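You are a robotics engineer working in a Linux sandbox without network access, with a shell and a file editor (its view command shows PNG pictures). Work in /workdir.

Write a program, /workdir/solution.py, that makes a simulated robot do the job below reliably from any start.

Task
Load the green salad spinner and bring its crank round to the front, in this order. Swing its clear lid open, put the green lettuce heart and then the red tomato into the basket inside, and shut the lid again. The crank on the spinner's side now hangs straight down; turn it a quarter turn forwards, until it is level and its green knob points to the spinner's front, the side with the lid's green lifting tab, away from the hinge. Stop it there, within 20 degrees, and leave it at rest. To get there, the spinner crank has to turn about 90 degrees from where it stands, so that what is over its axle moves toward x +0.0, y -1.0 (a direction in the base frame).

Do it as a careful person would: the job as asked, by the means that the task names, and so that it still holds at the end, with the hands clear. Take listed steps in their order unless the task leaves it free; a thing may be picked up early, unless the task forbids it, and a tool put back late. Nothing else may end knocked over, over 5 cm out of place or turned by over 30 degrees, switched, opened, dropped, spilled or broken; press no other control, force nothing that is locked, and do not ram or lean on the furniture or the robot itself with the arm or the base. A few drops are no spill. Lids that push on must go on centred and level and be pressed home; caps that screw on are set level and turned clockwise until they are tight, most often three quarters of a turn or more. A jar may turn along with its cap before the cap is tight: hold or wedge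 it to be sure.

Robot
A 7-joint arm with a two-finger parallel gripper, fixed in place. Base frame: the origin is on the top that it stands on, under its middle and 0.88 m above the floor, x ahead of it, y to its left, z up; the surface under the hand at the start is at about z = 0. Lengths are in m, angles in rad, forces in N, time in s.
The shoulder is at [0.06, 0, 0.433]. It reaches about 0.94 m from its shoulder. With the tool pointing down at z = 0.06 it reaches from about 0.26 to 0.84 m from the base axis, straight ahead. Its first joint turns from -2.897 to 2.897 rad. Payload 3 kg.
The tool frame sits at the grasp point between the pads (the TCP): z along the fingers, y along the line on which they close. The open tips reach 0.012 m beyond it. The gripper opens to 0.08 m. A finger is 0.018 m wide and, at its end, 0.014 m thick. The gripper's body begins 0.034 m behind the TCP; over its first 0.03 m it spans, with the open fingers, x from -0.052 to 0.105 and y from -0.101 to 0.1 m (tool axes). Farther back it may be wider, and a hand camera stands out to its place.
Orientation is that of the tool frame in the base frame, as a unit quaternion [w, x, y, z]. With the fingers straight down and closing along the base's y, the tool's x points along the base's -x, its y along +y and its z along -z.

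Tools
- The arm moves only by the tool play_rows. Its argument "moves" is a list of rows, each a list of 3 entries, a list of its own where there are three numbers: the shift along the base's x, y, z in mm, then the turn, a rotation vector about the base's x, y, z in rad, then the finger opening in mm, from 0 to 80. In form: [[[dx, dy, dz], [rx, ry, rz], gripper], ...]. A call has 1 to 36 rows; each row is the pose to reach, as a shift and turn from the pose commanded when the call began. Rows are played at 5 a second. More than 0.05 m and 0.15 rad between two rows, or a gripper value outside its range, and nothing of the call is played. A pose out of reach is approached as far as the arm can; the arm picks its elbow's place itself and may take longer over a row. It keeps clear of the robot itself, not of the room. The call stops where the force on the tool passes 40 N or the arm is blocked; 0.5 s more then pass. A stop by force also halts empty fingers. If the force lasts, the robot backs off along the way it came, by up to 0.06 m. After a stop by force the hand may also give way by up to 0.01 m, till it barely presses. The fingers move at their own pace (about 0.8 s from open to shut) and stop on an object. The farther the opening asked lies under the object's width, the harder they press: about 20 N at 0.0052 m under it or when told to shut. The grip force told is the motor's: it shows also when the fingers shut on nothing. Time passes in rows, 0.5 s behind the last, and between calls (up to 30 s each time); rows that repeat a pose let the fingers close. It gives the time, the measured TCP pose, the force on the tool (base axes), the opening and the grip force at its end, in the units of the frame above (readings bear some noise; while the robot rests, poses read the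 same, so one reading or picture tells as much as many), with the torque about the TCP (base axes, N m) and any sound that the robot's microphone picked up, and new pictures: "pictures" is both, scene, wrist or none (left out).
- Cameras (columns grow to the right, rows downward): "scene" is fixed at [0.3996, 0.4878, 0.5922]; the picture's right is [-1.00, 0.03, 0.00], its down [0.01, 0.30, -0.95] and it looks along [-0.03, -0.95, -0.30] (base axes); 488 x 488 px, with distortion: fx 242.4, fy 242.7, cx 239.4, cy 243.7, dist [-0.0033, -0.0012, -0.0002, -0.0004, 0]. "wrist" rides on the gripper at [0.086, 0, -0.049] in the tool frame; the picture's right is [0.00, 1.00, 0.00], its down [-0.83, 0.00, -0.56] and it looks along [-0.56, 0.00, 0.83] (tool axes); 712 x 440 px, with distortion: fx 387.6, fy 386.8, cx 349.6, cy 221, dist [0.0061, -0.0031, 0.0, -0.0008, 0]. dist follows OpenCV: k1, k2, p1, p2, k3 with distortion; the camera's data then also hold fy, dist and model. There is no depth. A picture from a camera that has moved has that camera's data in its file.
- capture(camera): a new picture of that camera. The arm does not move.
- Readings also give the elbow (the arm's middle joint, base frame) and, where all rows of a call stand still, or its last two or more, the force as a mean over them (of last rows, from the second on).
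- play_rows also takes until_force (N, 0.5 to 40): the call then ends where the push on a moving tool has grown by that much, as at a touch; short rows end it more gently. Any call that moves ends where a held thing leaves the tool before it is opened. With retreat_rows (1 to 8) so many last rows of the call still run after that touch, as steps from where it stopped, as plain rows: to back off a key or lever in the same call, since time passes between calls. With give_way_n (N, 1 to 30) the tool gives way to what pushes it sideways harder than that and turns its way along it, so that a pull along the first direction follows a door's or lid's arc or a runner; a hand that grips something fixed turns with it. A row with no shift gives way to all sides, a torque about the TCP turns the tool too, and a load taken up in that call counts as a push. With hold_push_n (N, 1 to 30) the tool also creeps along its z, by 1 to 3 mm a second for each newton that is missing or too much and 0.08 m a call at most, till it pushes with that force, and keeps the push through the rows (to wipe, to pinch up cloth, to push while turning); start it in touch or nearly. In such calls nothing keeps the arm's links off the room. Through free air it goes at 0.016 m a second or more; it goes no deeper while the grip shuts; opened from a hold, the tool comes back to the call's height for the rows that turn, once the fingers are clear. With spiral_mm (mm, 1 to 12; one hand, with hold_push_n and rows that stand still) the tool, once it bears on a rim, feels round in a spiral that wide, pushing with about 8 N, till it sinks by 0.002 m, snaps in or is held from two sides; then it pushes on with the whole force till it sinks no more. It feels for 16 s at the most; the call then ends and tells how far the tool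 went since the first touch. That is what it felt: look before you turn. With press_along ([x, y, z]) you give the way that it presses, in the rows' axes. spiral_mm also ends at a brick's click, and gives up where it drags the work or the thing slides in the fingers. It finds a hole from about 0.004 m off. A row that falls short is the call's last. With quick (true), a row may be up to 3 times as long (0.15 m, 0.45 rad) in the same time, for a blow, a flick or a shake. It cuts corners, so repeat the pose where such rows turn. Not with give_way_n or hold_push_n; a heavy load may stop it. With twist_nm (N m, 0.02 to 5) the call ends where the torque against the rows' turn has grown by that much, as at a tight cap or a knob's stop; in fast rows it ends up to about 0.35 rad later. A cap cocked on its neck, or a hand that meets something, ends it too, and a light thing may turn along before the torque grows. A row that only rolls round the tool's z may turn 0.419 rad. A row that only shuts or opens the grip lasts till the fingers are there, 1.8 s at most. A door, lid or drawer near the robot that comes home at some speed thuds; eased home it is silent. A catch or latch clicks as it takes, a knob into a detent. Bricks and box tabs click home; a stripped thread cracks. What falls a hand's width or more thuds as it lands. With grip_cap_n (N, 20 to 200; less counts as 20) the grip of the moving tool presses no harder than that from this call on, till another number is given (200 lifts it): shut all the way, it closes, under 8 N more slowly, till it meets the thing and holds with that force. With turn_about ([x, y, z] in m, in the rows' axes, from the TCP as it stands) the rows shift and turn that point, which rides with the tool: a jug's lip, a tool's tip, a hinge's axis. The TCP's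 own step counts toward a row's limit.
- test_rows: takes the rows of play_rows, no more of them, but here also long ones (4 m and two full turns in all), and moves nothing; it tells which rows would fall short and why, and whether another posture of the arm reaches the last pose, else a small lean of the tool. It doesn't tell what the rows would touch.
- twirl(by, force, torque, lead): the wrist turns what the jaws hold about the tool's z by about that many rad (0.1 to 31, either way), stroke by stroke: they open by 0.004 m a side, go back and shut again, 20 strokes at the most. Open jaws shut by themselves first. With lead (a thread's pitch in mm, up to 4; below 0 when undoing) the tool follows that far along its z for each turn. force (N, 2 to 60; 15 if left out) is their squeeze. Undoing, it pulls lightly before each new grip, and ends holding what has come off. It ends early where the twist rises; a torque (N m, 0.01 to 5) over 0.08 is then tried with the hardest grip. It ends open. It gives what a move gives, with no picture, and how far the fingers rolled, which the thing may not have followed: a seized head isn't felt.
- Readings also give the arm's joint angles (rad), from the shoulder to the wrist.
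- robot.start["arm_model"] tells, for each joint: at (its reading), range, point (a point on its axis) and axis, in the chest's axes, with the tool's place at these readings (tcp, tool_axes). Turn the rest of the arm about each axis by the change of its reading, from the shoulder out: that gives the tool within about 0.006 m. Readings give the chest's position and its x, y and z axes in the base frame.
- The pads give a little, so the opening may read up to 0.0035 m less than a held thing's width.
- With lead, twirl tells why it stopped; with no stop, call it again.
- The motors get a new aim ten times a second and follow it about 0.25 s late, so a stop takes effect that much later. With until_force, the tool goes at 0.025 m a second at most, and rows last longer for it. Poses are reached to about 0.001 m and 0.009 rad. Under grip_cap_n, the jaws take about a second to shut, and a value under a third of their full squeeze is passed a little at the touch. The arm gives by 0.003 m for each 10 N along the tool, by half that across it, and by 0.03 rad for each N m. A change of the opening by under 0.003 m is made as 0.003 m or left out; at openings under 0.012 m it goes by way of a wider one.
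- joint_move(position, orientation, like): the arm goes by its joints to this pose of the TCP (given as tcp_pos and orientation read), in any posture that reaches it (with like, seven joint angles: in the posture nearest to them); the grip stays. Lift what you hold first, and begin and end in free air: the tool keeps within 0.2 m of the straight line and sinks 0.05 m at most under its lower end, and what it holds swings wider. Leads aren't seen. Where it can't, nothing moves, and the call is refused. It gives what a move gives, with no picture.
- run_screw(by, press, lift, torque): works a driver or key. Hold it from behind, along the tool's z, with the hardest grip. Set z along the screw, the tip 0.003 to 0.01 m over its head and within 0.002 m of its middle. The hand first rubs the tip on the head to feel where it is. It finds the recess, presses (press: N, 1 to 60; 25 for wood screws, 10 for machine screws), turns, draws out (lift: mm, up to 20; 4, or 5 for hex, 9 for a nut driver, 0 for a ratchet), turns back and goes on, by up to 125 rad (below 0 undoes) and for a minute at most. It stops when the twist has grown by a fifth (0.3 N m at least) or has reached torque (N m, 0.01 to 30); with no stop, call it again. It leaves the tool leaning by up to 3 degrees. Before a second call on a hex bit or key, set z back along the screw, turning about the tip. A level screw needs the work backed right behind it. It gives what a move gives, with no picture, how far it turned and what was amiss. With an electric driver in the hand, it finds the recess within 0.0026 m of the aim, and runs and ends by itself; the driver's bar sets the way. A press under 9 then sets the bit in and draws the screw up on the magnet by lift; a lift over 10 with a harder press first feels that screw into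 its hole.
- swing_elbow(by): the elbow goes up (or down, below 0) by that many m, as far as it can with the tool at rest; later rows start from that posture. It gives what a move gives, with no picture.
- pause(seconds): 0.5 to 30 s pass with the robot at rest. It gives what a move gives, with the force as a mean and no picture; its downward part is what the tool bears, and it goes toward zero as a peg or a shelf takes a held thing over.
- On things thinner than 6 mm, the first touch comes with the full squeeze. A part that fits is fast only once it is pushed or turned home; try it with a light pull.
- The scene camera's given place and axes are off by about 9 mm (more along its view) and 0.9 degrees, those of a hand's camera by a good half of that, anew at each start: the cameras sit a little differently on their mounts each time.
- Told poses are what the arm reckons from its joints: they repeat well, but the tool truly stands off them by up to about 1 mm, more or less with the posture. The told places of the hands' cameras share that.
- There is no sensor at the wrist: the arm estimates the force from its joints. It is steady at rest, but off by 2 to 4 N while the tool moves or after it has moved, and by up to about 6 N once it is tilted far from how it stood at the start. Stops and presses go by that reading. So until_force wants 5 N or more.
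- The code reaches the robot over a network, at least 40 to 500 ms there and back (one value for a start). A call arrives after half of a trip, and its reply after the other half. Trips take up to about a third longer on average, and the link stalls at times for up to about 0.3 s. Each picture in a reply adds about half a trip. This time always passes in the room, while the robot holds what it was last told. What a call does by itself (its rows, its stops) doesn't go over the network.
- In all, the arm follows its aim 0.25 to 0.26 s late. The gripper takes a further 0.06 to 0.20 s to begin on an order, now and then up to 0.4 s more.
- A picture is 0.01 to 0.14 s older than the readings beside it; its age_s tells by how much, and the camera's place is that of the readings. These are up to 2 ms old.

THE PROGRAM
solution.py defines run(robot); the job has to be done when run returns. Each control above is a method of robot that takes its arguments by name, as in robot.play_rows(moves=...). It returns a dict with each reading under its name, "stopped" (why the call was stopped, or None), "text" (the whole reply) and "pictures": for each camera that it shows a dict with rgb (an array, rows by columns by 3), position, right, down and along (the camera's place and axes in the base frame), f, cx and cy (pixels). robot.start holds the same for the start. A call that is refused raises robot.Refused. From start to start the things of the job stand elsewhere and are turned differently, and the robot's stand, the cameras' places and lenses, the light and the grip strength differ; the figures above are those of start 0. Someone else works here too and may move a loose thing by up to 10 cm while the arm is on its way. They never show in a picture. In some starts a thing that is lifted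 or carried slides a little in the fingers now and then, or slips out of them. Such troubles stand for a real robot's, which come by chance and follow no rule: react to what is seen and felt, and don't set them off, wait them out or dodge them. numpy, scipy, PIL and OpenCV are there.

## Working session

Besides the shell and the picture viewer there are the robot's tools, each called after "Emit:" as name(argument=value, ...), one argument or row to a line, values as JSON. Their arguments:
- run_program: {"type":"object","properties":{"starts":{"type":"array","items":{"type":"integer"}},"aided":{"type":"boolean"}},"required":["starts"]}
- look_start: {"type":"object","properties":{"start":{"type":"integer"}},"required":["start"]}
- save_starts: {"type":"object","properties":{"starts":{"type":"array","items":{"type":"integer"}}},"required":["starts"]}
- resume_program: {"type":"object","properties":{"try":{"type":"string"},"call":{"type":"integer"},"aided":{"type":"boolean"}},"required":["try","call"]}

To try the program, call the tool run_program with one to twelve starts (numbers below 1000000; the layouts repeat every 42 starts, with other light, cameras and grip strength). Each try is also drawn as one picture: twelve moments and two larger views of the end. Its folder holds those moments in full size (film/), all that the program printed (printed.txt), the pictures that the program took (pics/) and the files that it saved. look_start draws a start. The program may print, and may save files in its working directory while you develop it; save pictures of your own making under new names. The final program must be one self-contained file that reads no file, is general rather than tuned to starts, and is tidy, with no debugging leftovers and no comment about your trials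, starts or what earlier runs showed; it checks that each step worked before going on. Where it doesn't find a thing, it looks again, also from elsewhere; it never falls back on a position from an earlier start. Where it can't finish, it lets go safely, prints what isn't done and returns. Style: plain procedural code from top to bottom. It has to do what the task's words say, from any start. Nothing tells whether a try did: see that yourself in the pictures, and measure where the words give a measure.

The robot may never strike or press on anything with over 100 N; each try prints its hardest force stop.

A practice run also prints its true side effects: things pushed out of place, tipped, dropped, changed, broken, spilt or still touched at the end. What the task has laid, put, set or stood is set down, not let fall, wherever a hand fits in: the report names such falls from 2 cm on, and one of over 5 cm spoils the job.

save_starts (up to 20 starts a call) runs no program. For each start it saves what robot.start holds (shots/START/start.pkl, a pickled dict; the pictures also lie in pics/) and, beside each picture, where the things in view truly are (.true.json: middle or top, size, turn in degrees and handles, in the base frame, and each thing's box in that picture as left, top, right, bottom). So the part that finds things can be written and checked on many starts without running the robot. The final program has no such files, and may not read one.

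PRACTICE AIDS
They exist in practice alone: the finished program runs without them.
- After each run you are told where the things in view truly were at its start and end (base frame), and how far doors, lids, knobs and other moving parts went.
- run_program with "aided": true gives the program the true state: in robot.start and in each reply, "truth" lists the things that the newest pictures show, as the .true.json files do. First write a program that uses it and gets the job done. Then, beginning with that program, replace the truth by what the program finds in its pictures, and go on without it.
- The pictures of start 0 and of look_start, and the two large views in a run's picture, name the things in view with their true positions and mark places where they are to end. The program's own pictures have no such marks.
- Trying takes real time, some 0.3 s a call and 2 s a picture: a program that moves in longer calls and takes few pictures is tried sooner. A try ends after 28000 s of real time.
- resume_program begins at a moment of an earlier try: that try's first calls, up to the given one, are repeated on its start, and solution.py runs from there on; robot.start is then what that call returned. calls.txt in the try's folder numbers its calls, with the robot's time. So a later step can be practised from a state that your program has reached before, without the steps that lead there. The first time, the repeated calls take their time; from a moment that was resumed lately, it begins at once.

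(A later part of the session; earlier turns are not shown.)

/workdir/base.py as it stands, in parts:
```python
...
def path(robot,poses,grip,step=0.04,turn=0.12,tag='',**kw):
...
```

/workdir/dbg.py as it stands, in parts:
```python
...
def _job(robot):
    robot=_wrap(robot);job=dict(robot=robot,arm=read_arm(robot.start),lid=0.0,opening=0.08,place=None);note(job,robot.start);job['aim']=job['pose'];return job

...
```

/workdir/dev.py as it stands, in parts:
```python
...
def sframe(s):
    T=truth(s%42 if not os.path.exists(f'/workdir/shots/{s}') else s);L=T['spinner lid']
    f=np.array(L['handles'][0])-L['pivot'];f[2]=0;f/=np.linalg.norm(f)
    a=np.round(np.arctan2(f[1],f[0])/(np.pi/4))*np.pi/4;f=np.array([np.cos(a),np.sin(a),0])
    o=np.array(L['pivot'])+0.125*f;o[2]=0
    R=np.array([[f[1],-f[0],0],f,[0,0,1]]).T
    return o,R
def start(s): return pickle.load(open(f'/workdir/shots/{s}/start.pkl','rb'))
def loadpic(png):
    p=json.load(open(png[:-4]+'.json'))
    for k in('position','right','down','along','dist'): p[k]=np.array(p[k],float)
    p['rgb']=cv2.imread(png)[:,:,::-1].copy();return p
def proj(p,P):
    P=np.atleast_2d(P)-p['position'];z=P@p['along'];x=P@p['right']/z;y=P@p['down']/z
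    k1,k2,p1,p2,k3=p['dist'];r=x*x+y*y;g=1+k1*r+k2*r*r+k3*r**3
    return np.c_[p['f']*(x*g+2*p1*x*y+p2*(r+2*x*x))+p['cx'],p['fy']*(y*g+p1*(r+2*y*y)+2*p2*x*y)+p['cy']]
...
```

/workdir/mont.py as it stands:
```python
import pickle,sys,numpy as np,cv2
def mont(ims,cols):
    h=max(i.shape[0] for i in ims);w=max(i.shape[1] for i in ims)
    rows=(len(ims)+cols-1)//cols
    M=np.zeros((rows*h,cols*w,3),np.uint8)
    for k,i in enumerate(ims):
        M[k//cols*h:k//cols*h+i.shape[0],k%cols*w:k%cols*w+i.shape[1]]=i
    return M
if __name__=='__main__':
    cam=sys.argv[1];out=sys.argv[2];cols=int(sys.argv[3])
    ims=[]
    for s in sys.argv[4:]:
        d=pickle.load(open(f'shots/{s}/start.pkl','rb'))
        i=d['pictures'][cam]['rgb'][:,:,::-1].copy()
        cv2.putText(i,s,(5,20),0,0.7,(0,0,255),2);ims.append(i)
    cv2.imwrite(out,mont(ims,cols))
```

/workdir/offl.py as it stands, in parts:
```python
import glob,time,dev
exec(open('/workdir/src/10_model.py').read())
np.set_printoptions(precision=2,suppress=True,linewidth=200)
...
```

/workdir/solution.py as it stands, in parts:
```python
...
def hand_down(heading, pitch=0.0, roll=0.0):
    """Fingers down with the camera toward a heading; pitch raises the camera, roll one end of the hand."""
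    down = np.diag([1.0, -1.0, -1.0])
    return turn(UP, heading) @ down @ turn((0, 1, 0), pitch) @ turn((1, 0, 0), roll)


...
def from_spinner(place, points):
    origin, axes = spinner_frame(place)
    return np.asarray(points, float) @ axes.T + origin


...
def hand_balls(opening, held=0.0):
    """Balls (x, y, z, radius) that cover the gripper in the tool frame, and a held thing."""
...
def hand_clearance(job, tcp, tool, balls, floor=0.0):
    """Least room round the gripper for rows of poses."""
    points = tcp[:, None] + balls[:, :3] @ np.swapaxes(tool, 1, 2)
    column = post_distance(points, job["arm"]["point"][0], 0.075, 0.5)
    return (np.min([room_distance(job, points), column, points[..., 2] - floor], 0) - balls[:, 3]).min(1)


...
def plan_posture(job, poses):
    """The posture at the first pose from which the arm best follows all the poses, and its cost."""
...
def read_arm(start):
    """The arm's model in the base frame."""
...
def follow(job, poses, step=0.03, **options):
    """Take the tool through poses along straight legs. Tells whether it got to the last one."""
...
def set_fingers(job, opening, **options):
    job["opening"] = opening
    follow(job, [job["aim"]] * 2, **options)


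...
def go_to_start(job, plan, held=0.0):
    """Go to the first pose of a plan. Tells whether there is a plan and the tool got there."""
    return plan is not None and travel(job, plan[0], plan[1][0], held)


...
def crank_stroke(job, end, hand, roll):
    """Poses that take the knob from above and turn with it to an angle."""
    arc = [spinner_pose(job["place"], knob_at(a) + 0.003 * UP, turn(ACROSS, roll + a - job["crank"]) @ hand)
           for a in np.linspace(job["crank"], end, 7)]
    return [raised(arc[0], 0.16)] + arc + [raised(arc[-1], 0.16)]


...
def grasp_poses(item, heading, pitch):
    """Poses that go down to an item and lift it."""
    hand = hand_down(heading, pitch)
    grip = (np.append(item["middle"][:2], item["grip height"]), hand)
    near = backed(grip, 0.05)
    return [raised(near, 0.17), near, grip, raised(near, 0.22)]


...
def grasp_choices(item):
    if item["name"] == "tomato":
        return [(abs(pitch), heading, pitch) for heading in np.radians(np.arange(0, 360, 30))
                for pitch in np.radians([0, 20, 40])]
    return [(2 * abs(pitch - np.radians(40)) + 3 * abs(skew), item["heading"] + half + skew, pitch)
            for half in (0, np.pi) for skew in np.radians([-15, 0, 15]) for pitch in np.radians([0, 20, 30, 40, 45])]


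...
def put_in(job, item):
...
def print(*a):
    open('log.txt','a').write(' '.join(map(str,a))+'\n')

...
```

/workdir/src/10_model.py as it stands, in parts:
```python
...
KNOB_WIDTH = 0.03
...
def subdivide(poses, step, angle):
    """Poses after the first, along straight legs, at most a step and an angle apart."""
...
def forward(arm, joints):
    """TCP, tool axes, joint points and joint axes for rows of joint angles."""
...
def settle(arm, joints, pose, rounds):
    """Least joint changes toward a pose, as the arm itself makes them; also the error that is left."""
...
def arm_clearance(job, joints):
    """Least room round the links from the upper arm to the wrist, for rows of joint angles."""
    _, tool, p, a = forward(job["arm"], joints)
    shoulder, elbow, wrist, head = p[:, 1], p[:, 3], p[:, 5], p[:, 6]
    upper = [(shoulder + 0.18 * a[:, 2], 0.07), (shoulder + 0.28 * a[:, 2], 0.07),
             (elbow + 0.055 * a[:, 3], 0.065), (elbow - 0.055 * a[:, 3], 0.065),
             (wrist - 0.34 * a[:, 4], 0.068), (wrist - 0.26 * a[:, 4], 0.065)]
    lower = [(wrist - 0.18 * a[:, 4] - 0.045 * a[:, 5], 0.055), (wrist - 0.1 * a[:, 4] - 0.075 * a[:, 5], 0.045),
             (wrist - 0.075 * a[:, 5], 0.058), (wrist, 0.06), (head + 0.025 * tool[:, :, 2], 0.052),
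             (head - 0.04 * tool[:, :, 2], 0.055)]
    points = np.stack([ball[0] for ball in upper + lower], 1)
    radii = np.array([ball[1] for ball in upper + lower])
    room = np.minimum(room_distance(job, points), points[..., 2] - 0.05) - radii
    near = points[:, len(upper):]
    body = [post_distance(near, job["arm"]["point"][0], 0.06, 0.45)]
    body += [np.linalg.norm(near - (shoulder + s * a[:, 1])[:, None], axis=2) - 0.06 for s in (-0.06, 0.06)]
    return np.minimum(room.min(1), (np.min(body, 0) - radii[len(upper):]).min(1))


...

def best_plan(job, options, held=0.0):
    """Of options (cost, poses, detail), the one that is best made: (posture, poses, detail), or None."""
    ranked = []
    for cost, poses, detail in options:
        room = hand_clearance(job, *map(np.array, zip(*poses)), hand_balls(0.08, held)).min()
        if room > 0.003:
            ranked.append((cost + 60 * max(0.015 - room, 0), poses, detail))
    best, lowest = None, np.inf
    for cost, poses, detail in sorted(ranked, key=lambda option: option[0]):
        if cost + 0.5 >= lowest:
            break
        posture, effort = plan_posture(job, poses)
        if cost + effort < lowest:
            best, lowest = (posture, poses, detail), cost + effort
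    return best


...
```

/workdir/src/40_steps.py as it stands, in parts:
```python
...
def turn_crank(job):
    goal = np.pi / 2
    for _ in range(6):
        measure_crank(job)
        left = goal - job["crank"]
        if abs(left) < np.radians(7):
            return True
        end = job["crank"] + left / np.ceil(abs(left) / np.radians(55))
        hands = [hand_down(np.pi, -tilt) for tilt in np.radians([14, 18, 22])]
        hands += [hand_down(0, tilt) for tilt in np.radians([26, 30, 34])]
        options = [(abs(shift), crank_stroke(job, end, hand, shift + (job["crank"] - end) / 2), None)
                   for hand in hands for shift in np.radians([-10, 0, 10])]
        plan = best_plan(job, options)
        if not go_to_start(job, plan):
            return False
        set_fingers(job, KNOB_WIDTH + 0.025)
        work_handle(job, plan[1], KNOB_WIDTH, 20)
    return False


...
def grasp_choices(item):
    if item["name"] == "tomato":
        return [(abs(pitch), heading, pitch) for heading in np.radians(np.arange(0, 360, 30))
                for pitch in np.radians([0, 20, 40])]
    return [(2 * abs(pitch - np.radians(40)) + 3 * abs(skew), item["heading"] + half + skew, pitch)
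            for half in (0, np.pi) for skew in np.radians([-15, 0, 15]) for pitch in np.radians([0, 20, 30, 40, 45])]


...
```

```bash
cd /workdir; grep -n -A14 "ITEM" /tmp/mock/0/log.txt | cut -c1-170 | head -30; tail -12 /tmp/mock/0/log.txt | cut -c1-200; cat > /tmp/a.py <<'E'
import sys;sys.path.insert(0,'/workdir')
import runpy,numpy as np,dev
S=runpy.run_path('/workdir/solution.py');globals().update({k:v for k,v in S.items() if k!='print'})
st=dev.start(0);job=dict(arm=read_arm(st),joints=np.array(st['joint angles']),place=np.array([.28,-.48,0]),kitchen=np.array([.28,-.48,0]),lid=0,crank=0)
for h,t in [(np.pi,-x) for x in (10,14,18,22,26)]+[(0,x) for x in(22,26,30,34)]:
  for c0,c1 in((0,45),(45,90)):
    job['crank']=np.radians(c0)
    print(h,t,c0,[ (1000*hand_clearance(job,*map(np.array,zip(*crank_stroke(job,np.radians(c1),hand_down(h,np.radians(t)),np.radians(s-22)))),hand_balls(0.055))).round().astype(int).tolist() for s in(0,)])
E
python3 /tmp/a.py
```

```text
45:ITEM [0.183, -0.18, 0.024] -175.0
46-#46 play_ t 72.6 p [0.2129, -0.212, 0.2746] q [-0.88, -0.22, -0.02, 2.74, -0.07, 1.22, -0.07] F [0, 0, 0] gap 0.08 0   
47-view True
48:ITEM [0.183, -0.18, 0.024] -175.0
49-#48 play_ t 73.4 p [0.2129, -0.212, 0.2746] q [-0.88, -0.22, -0.02, 2.74, -0.07, 1.22, -0.07] F [0, 0, 0] gap 0.08 0   
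50-view True
51:ITEM [0.183, -0.18, 0.024] -175.0
52-#50 play_ t 74.2 p [0.2129, -0.212, 0.2746] q [-0.88, -0.22, -0.02, 2.74, -0.07, 1.22, -0.07] F [0, 0, 0] gap 0.08 0   
53-view True
54:ITEM [0.183, -0.18, 0.024] -175.0
55-#52 play_ t 75.0 p [0.2129, -0.212, 0.2746] q [-0.88, -0.22, -0.02, 2.74, -0.07, 1.22, -0.07] F [0, 0, 0] gap 0.08 0   
56-view True
57:ITEM [0.183, -0.18, 0.024] -175.0
58-PICK FAILED
59-#54 joint t 76.8 p [0.2473, -0.45, 0.3205] q [-1.27, 0.03, -0.03, 2.35, 0.58, 0.92, 0.63] F [0, 0, 0] gap 0.08 0 dlike 0.00  
60-view True
61-INSIDE []
62-#56 joint t 78.6 p [0.3967, -0.3223, 0.3112] q [-0.75, 0.12, -0.11, 2.22, 0.32, 1.18, 0.3] F [0, 0, 0] gap 0.08 0 dlike 0.00  
63-#57 joint t 80.4 p [0.5878, -0.0944, 0.2746] q [-0.17, 0.51, 0.03, 1.73, -0.09, 1.49, -0.1] F [0, 0, 0] gap 0.08 0 dlike 0.00  
64-view True
65:ITEM [0.544, -0.093, 0.024] 118.0
66-#59 play_ t 81.2 p [0.5878, -0.0944, 0.2746] q [-0.17, 0.51, 0.03, 1.73, -0.09, 1.49, -0.1] F [0, 0, 0] gap 0.08 0   
67-view True
68:ITEM [0.544, -0.093, 0.024] 118.0
69-#61 play_ t 82.0 p [0.5878, -0.0944, 0.2746] q [-0.17, 0.51, 0.03, 1.73, -0.09, 1.49, -0.1] F [0, 0, 0] gap 0.08 0   
70-view True
71:ITEM [0.544, -0.093, 0.024] 118.0
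72-#63 play_ t 82.8 p [0.5878, -0.0944, 0.2746] q [-0.17, 0.51, 0.03, 1.73, -0.09, 1.49, -0.1] F [0, 0, 0] gap 0.08 0   
73-view True
74:ITEM [0.544, -0.093, 0.024] 118.0
LID [ 0.28 -0.48 -0.  ] 0
SHUT True
#100 joint t 143.4 p [0.198, -0.4767, 0.284] q [0.16, 0.2, -1.41, 2.52, -1.81, 0.37, -0.34] F [0, 0, 0] gap 0.08 0 dlike 0.00  
#101 joint t 145.2 p [0.1554, -0.4626, 0.248] q [-0.39, 0.13, -0.94, 2.56, -1.6, 0.4, -0.5] F [0, 0, 0] gap 0.08 0 dlike 0.00  
#102 joint t 147.0 p [0.1196, -0.4528, 0.2435] q [-0.95, 0.06, -0.47, 2.6, -1.38, 0.43, -0.66] F [0, 0, 0] gap 0.08 0 dlike 0.00  
#103 joint t 148.8 p [0.0796, -0.4455, 0.2561] q [-1.5, -0.0, 0.0, 2.64, -1.16, 0.46, -0.82] F [0, 0, 0] gap 0.08 0 dlike 0.00  
view True
#105 joint t 150.6 p [0.0542, -0.4276, 0.227] q [-1.91, 0.08, 0.16, 2.66, -1.53, 0.09, 0.47] F [0, 0, 0] gap 0.08 0 dlike 0.00  
#106 joint t 152.4 p [0.0496, -0.3643, 0.2186] q [-2.32, 0.16, 0.31, 2.68, -1.9, -0.28, 1.77] F [0, 0, 0] gap 0.08 0 dlike 0.00  
view True
CRANK [ 0.28 -0.48 -0.  ] {'name': 'spinner crank', 'centre': [0.08, -0.48, 0.042], 'handles': [[0.07, -0.48, 0.032]], 'moves': 'turns', 'axis': [1.0, 0.0, 0.0], 'pivot': [0.11, -0.48, 0.074], 'now': 
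TURN False
3.141592653589793 -10 0 [[10, 1, 1, 1, 1, 1, 1, 1, 10]]
3.141592653589793 -10 45 [[10, 4, 7, 10, 10, 10, 10, 10, 10]]
3.141592653589793 -14 0 [[8, 5, 5, 5, 5, 5, 5, 5, 8]]
3.141592653589793 -14 45 [[8, 8, 8, 8, 8, 8, 8, 8, 8]]
3.141592653589793 -18 0 [[6, 6, 6, 6, 6, 6, 6, 6, 6]]
3.141592653589793 -18 45 [[6, 6, 6, 6, 6, 6, 6, 6, 6]]
3.141592653589793 -22 0 [[4, 4, 4, 4, 4, 4, 4, 4, 4]]
3.141592653589793 -22 45 [[4, 4, 4, 4, 4, 4, 4, 4, 4]]
3.141592653589793 -26 0 [[3, 3, 3, 3, 3, 3, 3, 3, 3]]
3.141592653589793 -26 45 [[3, 3, 3, 3, 3, 3, 3, 3, 3]]
0 22 0 [[51, -4, 0, 3, 6, 7, 8, 8, 51]]
0 22 45 [[51, 17, 17, 17, 17, 15, 14, 13, 51]]
0 26 0 [[47, 0, 4, 7, 10, 11, 12, 12, 47]]
0 26 45 [[48, 16, 16, 16, 16, 16, 16, 17, 47]]
0 30 0 [[44, 4, 8, 11, 11, 11, 11, 11, 44]]
0 30 45 [[44, 15, 12, 11, 11, 11, 11, 11, 44]]
0 34 0 [[37, 3, 3, 3, 3, 3, 3, 3, 37]]
0 34 45 [[40, 7, 4, 3, 3, 3, 3, 3, 37]]
```

```bash
cd /workdir; cat > /tmp/a.py <<'E'
import sys;sys.path.insert(0,'/workdir')
import runpy,numpy as np,dev
S=runpy.run_path('/workdir/solution.py');globals().update({k:v for k,v in S.items() if k!='print'})
st=dev.start(0);job=dict(arm=read_arm(st),joints=np.array(st['joint angles']),place=np.array([.28,-.48,0]),kitchen=np.array([.28,-.48,0]),lid=1.7,crank=0)
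item={'name':'tomato','grip height':0.029,'middle':np.array([0.544,-0.093,0.024])}
for c,h,p in grasp_choices(item)[::6]:
    ps=grasp_poses(item,h,p);print(h,p,hand_clearance(job,*map(np.array,zip(*ps)),hand_balls(0.08)),plan_posture(job,ps))
job['lid']=0
ps=crank_stroke(job,0.8,hand_down(0,0.5),-0.4);print(plan_posture(job,ps))
ps=crank_stroke(job,0.8,hand_down(np.pi,-0.3),-0.4);print(plan_posture(job,ps))
E
python3 /tmp/a.py
```

```text
0.0 0.0 [ 0.04788585 -0.011      -0.038       0.09747065] (array([ 1.68416767, -0.9473266 , -1.94837266,  2.30154285, -1.26887019,
        0.91153002, -2.52459289]), np.float64(inf))
1.0471975511965976 0.0 [ 0.05625527  0.00304301 -0.00716025  0.10216767] (array([ 1.70503684, -0.90503472, -1.97296952,  2.30476887, -1.23515687,
        0.87334721, -3.58447774]), np.float64(inf))
2.0943951023931953 0.0 [0.05976975 0.01461605 0.00566283 0.10426641] (array([ 1.62917243, -1.08342531, -1.8792328 ,  2.29383029, -1.36734473,
        1.03451963,  1.6951149 ]), np.float64(inf))
3.141592653589793 0.0 [ 0.04788585 -0.011      -0.038       0.09747065] (array([ 1.64213853, -1.04714933, -1.89630898,  2.29572088, -1.34244706,
        1.00173909,  0.64111398]), np.float64(inf))
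4.1887902047863905 0.0 [ 0.05625527  0.00304301 -0.00716025  0.10216767] (array([ 1.63188035, -1.07498934, -1.88310318,  2.29434022, -1.36166329,
        1.02689873, -0.40089225]), np.float64(inf))
5.235987755982989 0.0 [ 0.05976975  0.004      -0.03907626  0.10426641] (array([ 1.6484996 , -1.03048604, -1.90451384,  2.2964525 , -1.33063662,
        0.98667484, -1.45692357]), np.float64(inf))
(array([ 0.85376357, -0.70521876, -2.80878935,  2.18622494, -1.95518464,
       -0.44247063, -3.27342885]), np.float64(inf))
(array([-0.00685228, -1.28648691, -1.98694847,  2.44234744, -1.84087424,
        0.60295019, -0.70081864]), np.float64(inf))
```

```bash
cd /workdir; cat >> /tmp/a.py <<'E'
ps=grasp_poses(item,np.pi,0)
q,c=plan_posture(job,ps[:1]);print(q,c);q=q[None]
for p in subdivide(ps,0.03,0.1):
    q,e=settle(job['arm'],q,p,3);print(p[0],e,arm_clearance(job,q))
E
python3 /tmp/a.py | tail -16
```

```text
        0.60295019, -0.70081864]), np.float64(inf))
[-0.16728861  0.34646011 -0.01952105  2.411825    0.0177335   0.38350108
 -0.20217789] 0.2863868325592249
[ 0.544   -0.093    0.14725] [6.45832215e-09] [0.07390662]
[ 0.544  -0.093   0.1245] [6.66322827e-09] [0.0541257]
[ 0.544   -0.093    0.10175] [6.94474746e-09] [0.03579509]
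[ 0.544 -0.093  0.079] [7.17970429e-09] [0.02003066]
[ 0.544 -0.093  0.054] [8.97752175e-09] [0.0081117]
[ 0.544 -0.093  0.029] [9.14521591e-09] [0.00199999]
[ 0.544      -0.093       0.05628571] [1.14923136e-08] [0.0088728]
[ 0.544      -0.093       0.08357143] [1.15150284e-08] [0.02291061]
[ 0.544      -0.093       0.11085714] [1.14368535e-08] [0.04290374]
[ 0.544      -0.093       0.13814286] [1.11681135e-08] [0.0658595]
[ 0.544      -0.093       0.16542857] [1.07734854e-08] [0.09035177]
[ 0.544      -0.093       0.19271429] [1.0501551e-08] [0.1157087]
[ 0.544 -0.093  0.22 ] [1.04567616e-08] [0.14159084]
```

```bash
cd /workdir; cat >> /tmp/a.py <<'E'
arm=job['arm'];print(((arm['point']-arm['tcp'])@arm['tool']).round(3));print((arm['axis']@arm['tool']).round(2))
q,e=settle(arm,q,ps[2],10);t,R,p,a=forward(arm,q);print(q,p[0].round(3))
E
python3 /tmp/a.py | tail -23
```

```text
[ 0.544 -0.093  0.22 ] [1.04567616e-08] [0.14159084]
[[-0.131  0.405  0.227]
 [-0.131  0.405  0.227]
 [-0.156  0.519 -0.067]
 [-0.134  0.445 -0.097]
 [-0.025  0.084 -0.207]
 [-0.025  0.084 -0.207]
 [ 0.     0.    -0.1  ]]
[[ 0.    0.   -1.  ]
 [-0.98 -0.22 -0.  ]
 [-0.08  0.36 -0.93]
 [-0.96 -0.28 -0.03]
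 [ 0.28 -0.96 -0.07]
 [-0.96 -0.28  0.  ]
 [ 0.   -0.    1.  ]]
[[-0.1762163   0.75341909 -0.00658542  2.26599026  0.03681445  0.12235444
  -0.21764484]] [[ 0.06  -0.     0.433]
 [ 0.06  -0.     0.433]
 [ 0.273 -0.038  0.664]
 [ 0.332 -0.049  0.607]
 [ 0.458 -0.074  0.236]
 [ 0.458 -0.074  0.236]
 [ 0.544 -0.093  0.129]]
```

```bash
cd /workdir; python3 - <<'E'
s=open('src/10_model.py').read()
s=s.replace("""    _, tool, p, a = forward(job["arm"], joints)
    shoulder, elbow, wrist, head = p[:, 1], p[:, 3], p[:, 5], p[:, 6]""","""    tcp, _, p, a = forward(job["arm"], joints)
    shoulder, elbow, wrist = p[:, 1], p[:, 3], p[:, 5]""")
s=s.replace("""(wrist, 0.06), (head + 0.025 * tool[:, :, 2], 0.052),
             (head - 0.04 * tool[:, :, 2], 0.055)]""","""(wrist, 0.06),
             (tcp - 0.18 * a[:, 6], 0.047), (tcp - 0.225 * a[:, 6], 0.052)]""")
open('src/10_model.py','w').write(s)
E
cat src/*.py dbg.py exp3.py > solution.py; python3 mock.py /workdir/solution.py 0 1 9 10 17 27 39
```

```text
0 cpu 16 sim 198 way 29.4 short 0 ['OPEN True', 'PUT True', 'PUT True', 'SHUT True', 'TURN False']
1 cpu 23 sim 282 way 50.2 short 0 ['OPEN True', 'PUT True', 'PUT True', 'SHUT True', 'TURN True']
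9 cpu 17 sim 248 way 39.6 short 0 ['OPEN True', 'PUT True', 'PUT True', 'SHUT True', 'TURN True']
10 cpu 18 sim 259 way 38.7 short 0 ['OPEN True', 'PUT True', 'PUT True', 'SHUT True', 'TURN True']
17 cpu 18 sim 235 way 38.6 short 0 ['OPEN True', 'PICK FAILED', 'PUT True', 'SHUT True', 'TURN True']
27 cpu 28 sim 275 way 40.2 short 0 ['OPEN True', 'PUT True', 'PUT True', 'SHUT True', 'TURN True']
39 cpu 33 sim 295 way 48.0 short 0 ['OPEN True', 'PUT True', 'PUT True', 'SHUT True', 'TURN True']
```

```bash
cd /workdir; tail -8 /tmp/mock/0/log.txt | cut -c1-140;  grep -A8 -m1 "ITEM" /tmp/mock/17/log.txt | cut -c1-140; cat > /tmp/a.py <<'E'
import sys;sys.path.insert(0,'/workdir')
import runpy,numpy as np,dev
np.set_printoptions(precision=2,suppress=True,linewidth=200)
S=runpy.run_path('/workdir/solution.py');globals().update({k:v for k,v in S.items() if k!='print'})
def mkjob(s):
    st=dev.start(s);o,R=dev.sframe(s);pl=np.array([o[0],o[1],np.arctan2(R[1,0],R[0,0])])
    return dict(arm=read_arm(st),joints=np.array(st['joint angles']),place=pl,kitchen=pl,lid=0.0,crank=0)
for s in [0,1,9,10,17,27,39]:
  job=mkjob(s)
  for h,t in [(np.pi,-x) for x in (14,18)]+[(0,x) for x in(26,30)]:
    o=[]
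    for c0,c1 in((0,45),(45,90)):
      job['crank']=np.radians(c0)
      for sh in(-10,0,10):
        ps=crank_stroke(job,np.radians(c1),hand_down(h,np.radians(t)),np.radians(sh-22))
        o.append('%3d/%.1f'%(1000*hand_clearance(job,*map(np.array,zip(*ps)),hand_balls(0.055)).min(),plan_posture(job,ps)[1]))
    print(s,round(h),t,*o)
E
python3 /tmp/a.py
```

```text
#116 joint t 193.0 p [0.1196, -0.4528, 0.2435] q [-0.95, 0.06, -0.47, 2.6, -1.38, 0.43, -0.66] F [0, 0, 0] gap 0.08 0 dlike 0.00  
#117 joint t 194.8 p [0.0796, -0.4455, 0.2561] q [-1.5, -0.0, 0.0, 2.64, -1.16, 0.46, -0.82] F [0, 0, 0] gap 0.08 0 dlike 0.00  
view True
#119 joint t 196.6 p [0.0542, -0.4276, 0.227] q [-1.91, 0.08, 0.16, 2.66, -1.53, 0.09, 0.47] F [0, 0, 0] gap 0.08 0 dlike 0.00  
#120 joint t 198.4 p [0.0496, -0.3643, 0.2186] q [-2.32, 0.16, 0.31, 2.68, -1.9, -0.28, 1.77] F [0, 0, 0] gap 0.08 0 dlike 0.00  
view True
CRANK [ 0.28 -0.48 -0.  ] {'name': 'spinner crank', 'centre': [0.08, -0.48, 0.042], 'handles': [[0.07, -0.48, 0.032]], 'moves': 'turns', 'ax
TURN False
ITEM [0.18, 0.183, 0.024] -85.0
#41 joint t 64.2 p [0.179, 0.2267, 0.275] q [1.25, -0.25, -0.03, 2.78, -0.22, 1.2, -0.21] F [0, 0, 0] gap 0.08 0 dlike 0.00  
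view True
ITEM [0.18, 0.183, 0.024] -85.0
#43 play_ t 65.0 p [0.179, 0.2267, 0.275] q [1.25, -0.25, -0.03, 2.78, -0.22, 1.2, -0.21] F [0, 0, 0] gap 0.08 0   
view True
ITEM [0.18, 0.183, 0.024] -85.0
#45 play_ t 65.8 p [0.179, 0.2267, 0.275] q [1.25, -0.25, -0.03, 2.78, -0.22, 1.2, -0.21] F [0, 0, 0] gap 0.08 0   
view True
0 3 -14   4/1.9   4/1.8   2/1.8   7/1.6   7/1.6   7/1.4
0 3 -18   4/2.4   5/2.4   5/2.4   5/2.1   5/2.0   5/1.8
0 0 26  -2/inf   0/inf   4/inf  16/inf  16/inf  16/inf
0 0 30   1/inf   3/inf   7/inf  10/inf  10/inf  10/inf
1 3 -14   4/1.9   4/1.8   2/1.7   7/1.6   7/1.5   7/1.3
1 3 -18   4/2.4   5/2.4   5/2.3   5/2.1   5/2.0   5/1.7
1 0 26  -2/inf   0/inf   4/inf  16/inf  16/inf  16/inf
1 0 30   1/inf   3/inf   7/inf  10/inf  10/inf  10/inf
9 3 -14   4/1.9   4/1.7   2/1.9   7/1.6   7/1.6   7/1.3
9 3 -18   4/2.4   5/2.3   5/2.4   5/2.0   5/2.1   5/1.8
9 0 26  -2/inf   0/inf   4/inf  16/inf  16/inf  16/inf
9 0 30   1/inf   3/inf   7/inf  10/inf  10/inf  10/inf
10 3 -14   4/1.6   4/1.5   2/1.7   7/1.2   7/1.3   7/1.3
10 3 -18   4/2.1   5/2.1   5/2.3   5/1.7   5/1.7   5/1.8
10 0 26  -2/inf   0/inf   4/inf  16/inf  16/inf  16/inf
10 0 30   1/inf   3/inf   7/inf  10/inf  10/inf  10/inf
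17 3 -14   4/2.6   4/2.0   2/2.2   7/2.5   7/1.7   7/1.7
17 3 -18   4/3.0   5/2.6   5/2.7   5/2.8   5/2.2   5/2.2
17 0 26  -2/inf   0/inf   4/inf  16/inf  16/inf  16/inf
17 0 30   1/inf   3/inf   7/inf  10/inf  10/inf  10/inf
27 3 -14   4/2.2   4/1.9   2/2.1   7/2.0   7/1.7   7/1.7
27 3 -18   4/2.8   5/2.5   5/2.6   5/2.5   5/2.2   5/2.1
27 0 26  -2/inf   0/inf   4/inf  16/inf  16/inf  16/inf
27 0 30   1/inf   3/inf   7/inf  10/inf  10/inf  10/inf
39 3 -14   4/2.1   4/2.0   2/2.2   7/1.8   7/1.7   7/1.7
39 3 -18   4/2.6   5/2.5   5/2.7   5/2.5   5/2.2   5/2.2
39 0 26  -2/inf   0/inf   4/inf  16/inf  16/inf  16/inf
39 0 30   1/inf   3/inf   7/inf  10/inf  10/inf  10/inf
```

```bash
cd /workdir; cat > /tmp/a.py <<'E'
import sys;sys.path.insert(0,'/workdir')
import dev,cv2,numpy as np
from mont import mont
ims=[]
for s,c in((17,'scene'),(17,'wrist'),(1,'scene'),(1,'wrist'),(19,'scene'),(27,'scene')):
    p=dev.loadpic(f'/workdir/shots/{s}/pics/000_{c}.png');uv=dev.proj(p,[0.03,0.03,0.08])[0]
    im=p['rgb'][:,:,::-1].copy();r=90 if c=='scene' else 190
    x,y=np.clip(uv.astype(int),r,[im.shape[1]-r,im.shape[0]-r])
    ims.append(cv2.resize(im[y-r:y+r,x-r:x+r],(500,500),interpolation=cv2.INTER_CUBIC))
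cv2.imwrite('/workdir/my/m.png',mont(ims,3))
E
python3 /tmp/a.py
```

```text
(no output)
```

View /workdir/my/m.png

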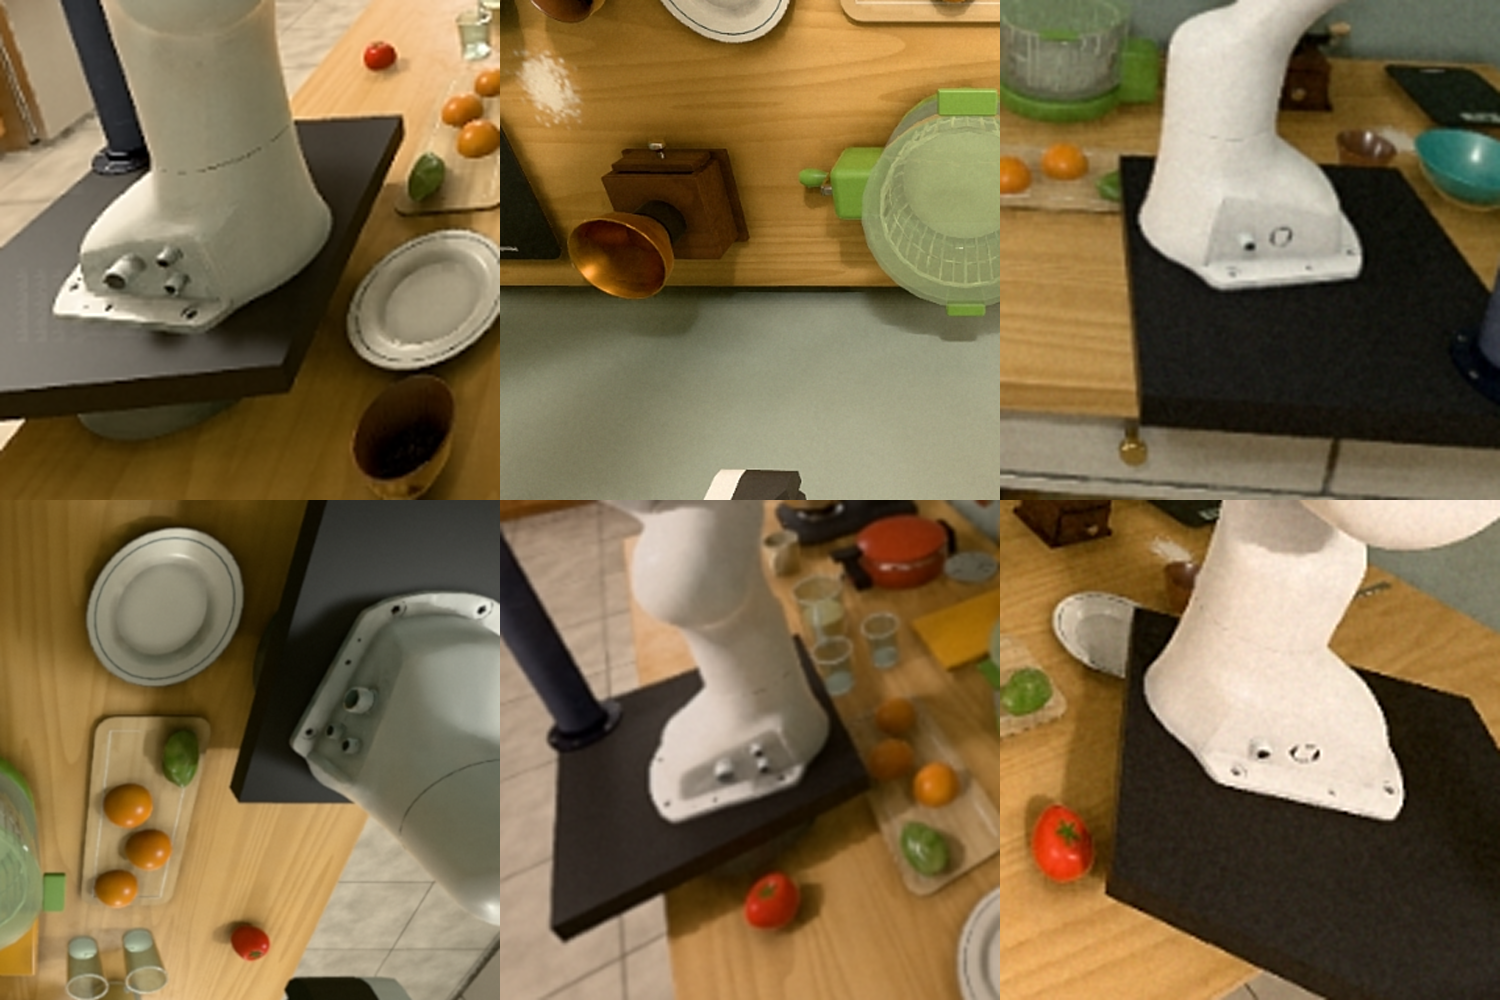

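```bash
cd /workdir; python3 - <<'E'
s=open('src/10_model.py').read()
s=s.replace("def best_plan(job, options, held=0.0):","def best_plan(job, options, opening=0.08):").replace("hand_balls(0.08, held)).min()","hand_balls(opening)).min()")
open('src/10_model.py','w').write(s)
s=open('src/40_steps.py').read()
s=s.replace("""        plan = best_plan(job, options)
        if not go_to_start(job, plan):
            return False
        set_fingers(job, KNOB""","""        plan = best_plan(job, options, KNOB_WIDTH + 0.025)
        if not go_to_start(job, plan):
            return False
        set_fingers(job, KNOB""")
s=s.replace("np.radians([-15, 0, 15]) for pitch in np.radians([0, 20, 30, 40, 45])]","np.radians([-45, -30, -15, 0, 15, 30, 45]) for pitch in np.radians([0, 20, 30, 40, 45, 50])]")
open('src/40_steps.py','w').write(s)
E
cat src/*.py dbg.py exp3.py > solution.py; python3 mock.py /workdir/solution.py 0 17
```

```text
0 cpu 18 sim 198 way 29.4 short 0 ['OPEN True', 'PUT True', 'PUT True', 'SHUT True', 'TURN False']
17 cpu 22 sim 257 way 39.5 short 0 ['OPEN True', 'PUT True', 'PUT True', 'SHUT True', 'TURN True']
```

Emit:
run_program(
  starts=[0],
  aided=true,
)

```text
start 0: the program ran to its end; ended at 234 s after 125 calls; force stops 0; side effects: lettuce broken; picture: runs/011_start0/film.png
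truly, at the start (base frame, m): spinner lid middle [0.28, -0.477, 0.168], turned to -0.0 degrees (shut 0.0, open 100.0); lettuce heart middle [0.183, -0.18, 0.024], turned -175.0 degrees; tomato middle [0.544, -0.093, 0.024], turned 118.0 degrees; spinner crank middle [0.08, -0.48, 0.042], turned to 90.0 degrees (shut 0.0, open 360.0); vanilla bottle middle [-0.113, -0.516, 0.735], turned 175.0 degrees; pumpkin can middle [-0.007, -0.535, 0.735], turned -175.0 degrees; sprinkles jar middle [-0.197, -0.516, 0.73], turned -180.0 degrees; pumpkin can middle [0.109, -0.534, 0.735], turned -176.0 degrees; cocoa can middle [0.23, -0.535, 0.74], turned -179.0 degrees; pumpkin middle [-0.064, -0.545, 1.033], turned -177.0 degrees; baking powder can middle [0.339, -0.529, 0.725], turned 177.0 degrees
truly, at the end (base frame, m): spinner lid middle [0.28, -0.478, 0.168], turned to -0.0 degrees (shut 0.0, open 100.0); lettuce heart middle [0.249, -0.435, 0.065], turned 21.0 degrees; spinner basket inside top [0.28, -0.48, 0.049], turned 90.0 degrees; tomato middle [0.271, -0.526, 0.073], turned -4.0 degrees; spinner crank middle [0.08, -0.478, 0.042], turned to 90.0 degrees (shut 0.0, open 360.0); side plate middle [0.0, -0.23, 0.011], turned 180.0 degrees; coffee mill drawer middle [-0.12, -0.491, 0.035], slid to 0.0 (shut 0.0, open 0.085); hand coffee mill middle [-0.12, -0.52, 0.095], turned 180.0 degrees; spinner basket middle [0.28, -0.48, 0.085], turned to 449.9 degrees (shut 0.0, open 360.0); salad spinner middle [0.254, -0.49, 0.085], turned 179.0 degrees; orange half middle [0.265, -0.238, 0.024], turned 180.0 degrees; coffee mill crank middle [-0.219, -0.562, 0.104], turned to 0.7 degrees (shut 0.0, open 360.0); chopping board middle [0.3, -0.218, 0.004], turned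 180.0 degrees; orange half middle [0.345, -0.198, 0.024], turned 180.0 degrees; prep bowl middle [-0.3, -0.23, 0.031], turned 180.0 degrees; orange half middle [0.425, -0.238, 0.024], turned 180.0 degrees
truly, parts that move: spinner lid turns from 0 (shut) to 100 (open) degrees: -0 at the start, -0 to 97.2 on the way, -0 at the end; spinner crank turns from 0 (shut) to 360 (open) degrees: 90 at the start, 90 to 90 on the way, 90 at the end; citrus press lever turns from -75 (shut) to 6 (open) degrees: -74.9 at the start, -74.9 to -74.9 on the way, -74.9 at the end; spinner basket turns from 0 (shut) to 360 (open) degrees: 450 at the start, 449.9 to 450.1 on the way, 449.9 at the end; baking bench third drawer slides from 0 (shut) to 360 (open) mm: 0 at the start, 0 to 0 on the way, 0 at the end; coffee mill drawer slides from 0 (shut) to 85 (open) mm: 0 at the start, 0 to 0 on the way, 0 at the end; baking bench second drawer slides from 0 (shut) to 360 (open) mm: 0 at the start, 0 to 0 on the way, 0 at the end; waffle iron dial turns from 0 (shut) to 60 (open) degrees: 0 at the start, 0 to 0 on the way, 0 at the end
```

```bash
cd /workdir; cut -c1-190 runs/011_start0/log.txt | grep -v joint | sed 's/ q \[[^]]*\]//'
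```

```text
#1 play_ t 1.4 p [-0.0718, -0.3244, 0.6603] F [-0.2, -1.2, -0.1] gap 0.0799 0.2   
view True
view True
LID [ 0.28 -0.48  0.  ] -0.0
#13 play_ t 17.4 p [0.28, -0.3247, 0.2337] F [-0.6, -1.0, -0.9] gap 0.0799 0.0   
#14 play_ t 21.0 p [0.28, -0.343, 0.1661] F [-0.1, -0.5, -0.4] gap 0.0799 0.1   
#15 play_ t 22.4 p [0.2799, -0.343, 0.1662] F [-0.1, -1.3, 0.3] gap 0.0599 19.7   
#16 play_ t 29.5 p [0.2797, -0.3841, 0.306] F [2.1, -0.1, -1.7] gap 0.0601 19.7   
#17 play_ t 30.9 p [0.2797, -0.3841, 0.3059] F [1.8, -0.3, -1.4] gap 0.0799 0.1   
#18 play_ t 32.1 p [0.2799, -0.3657, 0.3741] F [1.8, -1.0, -1.2] gap 0.0799 0.0   
LID [ 0.28 -0.48  0.  ] 32.5
LID [ 0.28 -0.48  0.  ] 32.5
#24 play_ t 39.6 p [0.28, -0.3236, 0.3419] F [1.9, -1.4, -3.4] gap 0.0799 0.1   
#25 play_ t 43.2 p [0.2803, -0.3845, 0.3068] F [0.9, -1.1, -0.3] gap 0.0799 0.0   
#26 play_ t 44.6 p [0.28, -0.3846, 0.3068] F [1.8, 0.4, 0.9] gap 0.0599 20.4   
#27 play_ t 51.7 p [0.28, -0.4941, 0.4021] F [3.0, -4.6, -5.1] gap 0.0599 20.2   
#28 play_ t 52.9 p [0.28, -0.4943, 0.4021] F [0.8, -1.2, -1.6] gap 0.0799 0.1   
#29 play_ t 54.1 p [0.2804, -0.4332, 0.4379] F [1.6, -1.6, -1.6] gap 0.0799 0.1   
LID [ 0.2802 -0.48   -0.01  ] 64.8
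LID [ 0.2802 -0.48   -0.01  ] 64.8
#34 play_ t 59.4 p [0.2811, -0.4243, 0.4026] F [3.9, -3.1, -1.3] gap 0.0799 0.1   
#35 play_ t 62.8 p [0.2796, -0.4948, 0.4023] F [0.2, -0.8, -3.6] gap 0.0799 0.0   
#36 play_ t 64.2 p [0.2799, -0.4948, 0.4024] F [-0.4, -2.9, -2.7] gap 0.0599 20.8   
#37 play_ t 71.3 p [0.2789, -0.6375, 0.4245] F [1.6, -0.4, -4.5] gap 0.0599 19.6   
#38 play_ t 72.7 p [0.2788, -0.6376, 0.425] F [0.5, -2.1, -2.6] gap 0.0799 0.0   
#39 play_ t 73.9 p [0.2788, -0.5674, 0.4251] F [2.8, -3.4, -1.5] gap 0.0799 0.1   
LID [ 0.2802 -0.48   -0.01  ] 97.2
OPEN True
view True
ITEM [0.183, -0.18, 0.024] -175.0
ITEM [0.183, -0.18, 0.024] -175.0
#47 play_ t 83.8 p [0.2184, -0.1772, 0.0621] F [-0.1, -0.7, -1.6] gap 0.0799 0.0   
ITEM [0.183, -0.18, 0.024] -175.0
#49 play_ t 87.0 p [0.1835, -0.1801, 0.0272] F [-0.2, -1.8, -0.4] gap 0.0799 0.1   
#50 play_ t 88.9 p [0.1834, -0.1802, 0.0274] F [0.4, 0.6, -0.4] gap 0.0413 16.0   
#51 play_ t 91.7 p [0.2177, -0.1765, 0.2204] F [0.8, -1.1, -1.2] gap 0.0412 16.4   
#55 play_ t 99.7 p [0.2726, -0.4452, 0.1497] F [0.2, -0.6, 0.5] gap 0.0412 15.7   
#56 play_ t 104.1 p [0.2721, -0.445, 0.0952] F [-1.3, -0.7, 0.0] gap 0.0412 16.1   
#57 play_ t 105.4 p [0.2721, -0.445, 0.0952] F [-0.8, -0.5, 0.3] gap 0.0532 0.0   
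#58 play_ t 109.7 p [0.2722, -0.4446, 0.2598] F [-0.8, -0.8, -2.6] gap 0.0532 0.0   
#59 play_ t 110.9 p [0.2723, -0.4447, 0.26] F [-0.8, -0.8, -2.6] gap 0.0799 0.1   
PUT True
view True
INSIDE [array([-0.032,  0.045,  0.065])]
view True
ITEM [0.544, -0.093, 0.024] 118.0
ITEM [0.544, -0.093, 0.024] 118.0
#68 play_ t 125.1 p [0.5437, -0.0929, 0.0786] F [-0.9, 0.0, -0.2] gap 0.0799 0.1   
ITEM [0.544, -0.093, 0.024] 118.0
#70 play_ t 128.1 p [0.5443, -0.093, 0.0288] F [-1.8, -0.5, 1.7] gap 0.0799 0.1   
#71 play_ t 130.0 p [0.5441, -0.093, 0.0288] F [-2.0, -0.6, 2.0] gap 0.0531 17.1   
#72 play_ t 132.8 p [0.5438, -0.0927, 0.2202] F [0.3, -0.5, -1.9] gap 0.0529 16.7   
#77 play_ t 140.9 p [0.2716, -0.5153, 0.1495] F [1.1, -0.1, -0.3] gap 0.0529 16.4   
#78 play_ t 145.3 p [0.2716, -0.5144, 0.0947] F [1.5, -0.3, -0.4] gap 0.0529 17.0   
#79 play_ t 146.6 p [0.2716, -0.5145, 0.0949] F [0.9, -0.4, 0.6] gap 0.065 0.0   
#80 play_ t 150.8 p [0.2721, -0.5148, 0.2598] F [1.3, -0.7, -2.7] gap 0.065 0.1   
#81 play_ t 152.1 p [0.2722, -0.5149, 0.2596] F [1.3, -0.8, -2.7] gap 0.0799 0.1   
PUT True
view True
INSIDE [array([-0.032,  0.045,  0.065]), array([-0.009, -0.046,  0.073])]
LID [ 0.2802 -0.48   -0.01  ] 97.2
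#91 play_ t 168.0 p [0.2793, -0.5688, 0.425] F [4.0, -0.2, -2.9] gap 0.0799 0.0   
#92 play_ t 171.7 p [0.2786, -0.6387, 0.425] F [1.9, -1.8, -3.7] gap 0.0799 0.0   
#93 play_ t 173.1 p [0.2788, -0.6387, 0.4251] F [1.9, -1.9, -3.6] gap 0.0599 19.9   
#94 play_ t 180.1 p [0.2797, -0.4945, 0.4026] F [2.0, -0.6, 1.1] gap 0.0601 19.9   
#95 play_ t 181.3 p [0.2798, -0.4942, 0.4023] F [3.0, -1.2, -1.1] gap 0.0799 0.0   
#96 play_ t 182.6 p [0.2804, -0.4242, 0.4023] F [2.2, -3.7, -1.7] gap 0.0799 0.1   
LID [ 0.2802 -0.481  -0.01  ] 64.6
LID [ 0.2802 -0.481  -0.01  ] 64.6
#100 play_ t 185.8 p [0.2804, -0.434, 0.4374] F [1.0, -0.8, -1.9] gap 0.0799 0.1   
#101 play_ t 189.5 p [0.2798, -0.4945, 0.4018] F [-0.4, -0.8, -1.4] gap 0.0799 0.2   
#102 play_ t 190.9 p [0.2797, -0.4944, 0.4017] F [-0.4, -3.7, -1.5] gap 0.0601 20.5   
#103 play_ t 197.9 p [0.2806, -0.3852, 0.3052] F [0.6, -3.7, 0.4] gap 0.0601 20.3   
#104 play_ t 199.2 p [0.2806, -0.3852, 0.3052] F [1.9, -1.8, 0.2] gap 0.0799 0.2   
#105 play_ t 200.5 p [0.2824, -0.3242, 0.3407] F [2.1, -2.0, -2.4] gap 0.0799 0.1   
LID [ 0.2802 -0.481  -0.01  ] 31.9
LID [ 0.2802 -0.481  -0.01  ] 31.9
#109 play_ t 203.2 p [0.2818, -0.3341, 0.3538] F [1.0, -1.6, 0.1] gap 0.0799 0.0   
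#110 play_ t 206.6 p [0.2813, -0.3835, 0.3037] F [1.0, -0.8, 0.5] gap 0.0799 0.0   
#111 play_ t 208.3 p [0.2811, -0.3833, 0.304] F [2.0, 1.5, 1.6] gap 0.0601 19.8   
#112 play_ t 215.6 p [0.2813, -0.3443, 0.1667] F [-0.7, -2.7, 0.6] gap 0.0601 20.5  stopped in row 32: the force on the tool changed by as much a
#113 play_ t 216.8 p [0.2813, -0.3443, 0.1667] F [0.3, -2.4, 0.5] gap 0.0799 0.2   
#114 play_ t 218.1 p [0.2818, -0.2945, 0.2165] F [1.5, -2.0, -1.8] gap 0.0799 0.0   
LID [ 0.2802 -0.48   -0.01  ] -0.0
SHUT True
view True
view True
CRANK [ 0.2802 -0.48   -0.01  ] {'name': 'spinner crank', 'centre': [0.08, -0.478, 0.042], 'handles': [[0.07, -0.478, 0.032]], 'moves': 'turns', 'axis': [1.0, -0.01, 0.0], 'pivot': [0.11, -0
TURN False
```

View /workdir/runs/011_start0/film.png

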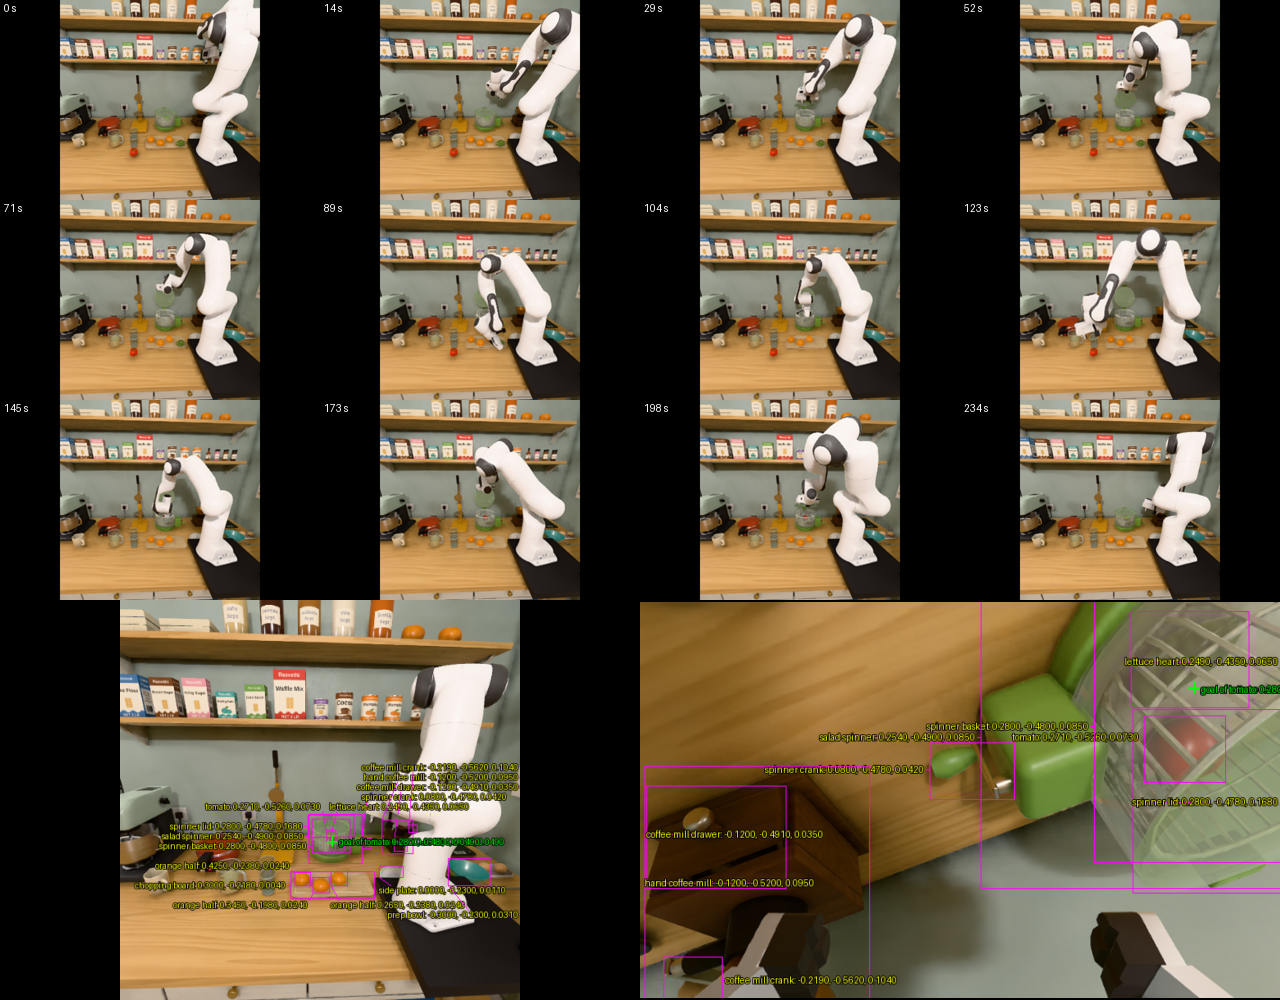

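```bash
cd /workdir; sed -n 47,52p runs/011_start0/calls.txt; cat > exp4.py <<'E'
def run(robot):
    job=_job(robot);robot=job['robot'];job['place']=job['kitchen']=np.array([0.28,-0.48,-0.01]);job['lid']=1.69;job['inside']=[]
    for g in range(62,38,-3):
        set_fingers(job,g/1000)
        if job['reply']['finger_force']>3.5:break
    p,R=job['aim'];follow(job,[(p+[0.03,0,0.04],R),(p+[0.03,0,0.19],R)],pictures='wrist')
    print(put_in(job,None))
    m=np.array([0.544,-0.093,0.024]);item={'name':'tomato','grip height':0.029,'middle':m}
    plan=best_plan(job,[(c,grasp_poses(item,h,p),None) for c,h,p in grasp_choices(item)]);go_to_start(job,plan);follow(job,plan[1][:3])
    for g in range(68,38,-3):
        set_fingers(job,g/1000)
        if job['reply']['finger_force']>6:break
    follow(job,plan[1][3:],pictures='wrist');job['inside']=[from_spinner(job['place'],[-0.03,0.045,0.06])]
    print(put_in(job,None))
E
cat src/*.py dbg.py exp4.py > solution.py
```

```text
47 83.8 s play_rows
48 83.9 s capture
49 87.0 s play_rows
50 88.9 s play_rows
51 91.7 s play_rows
52 95.3 s joint_move
```

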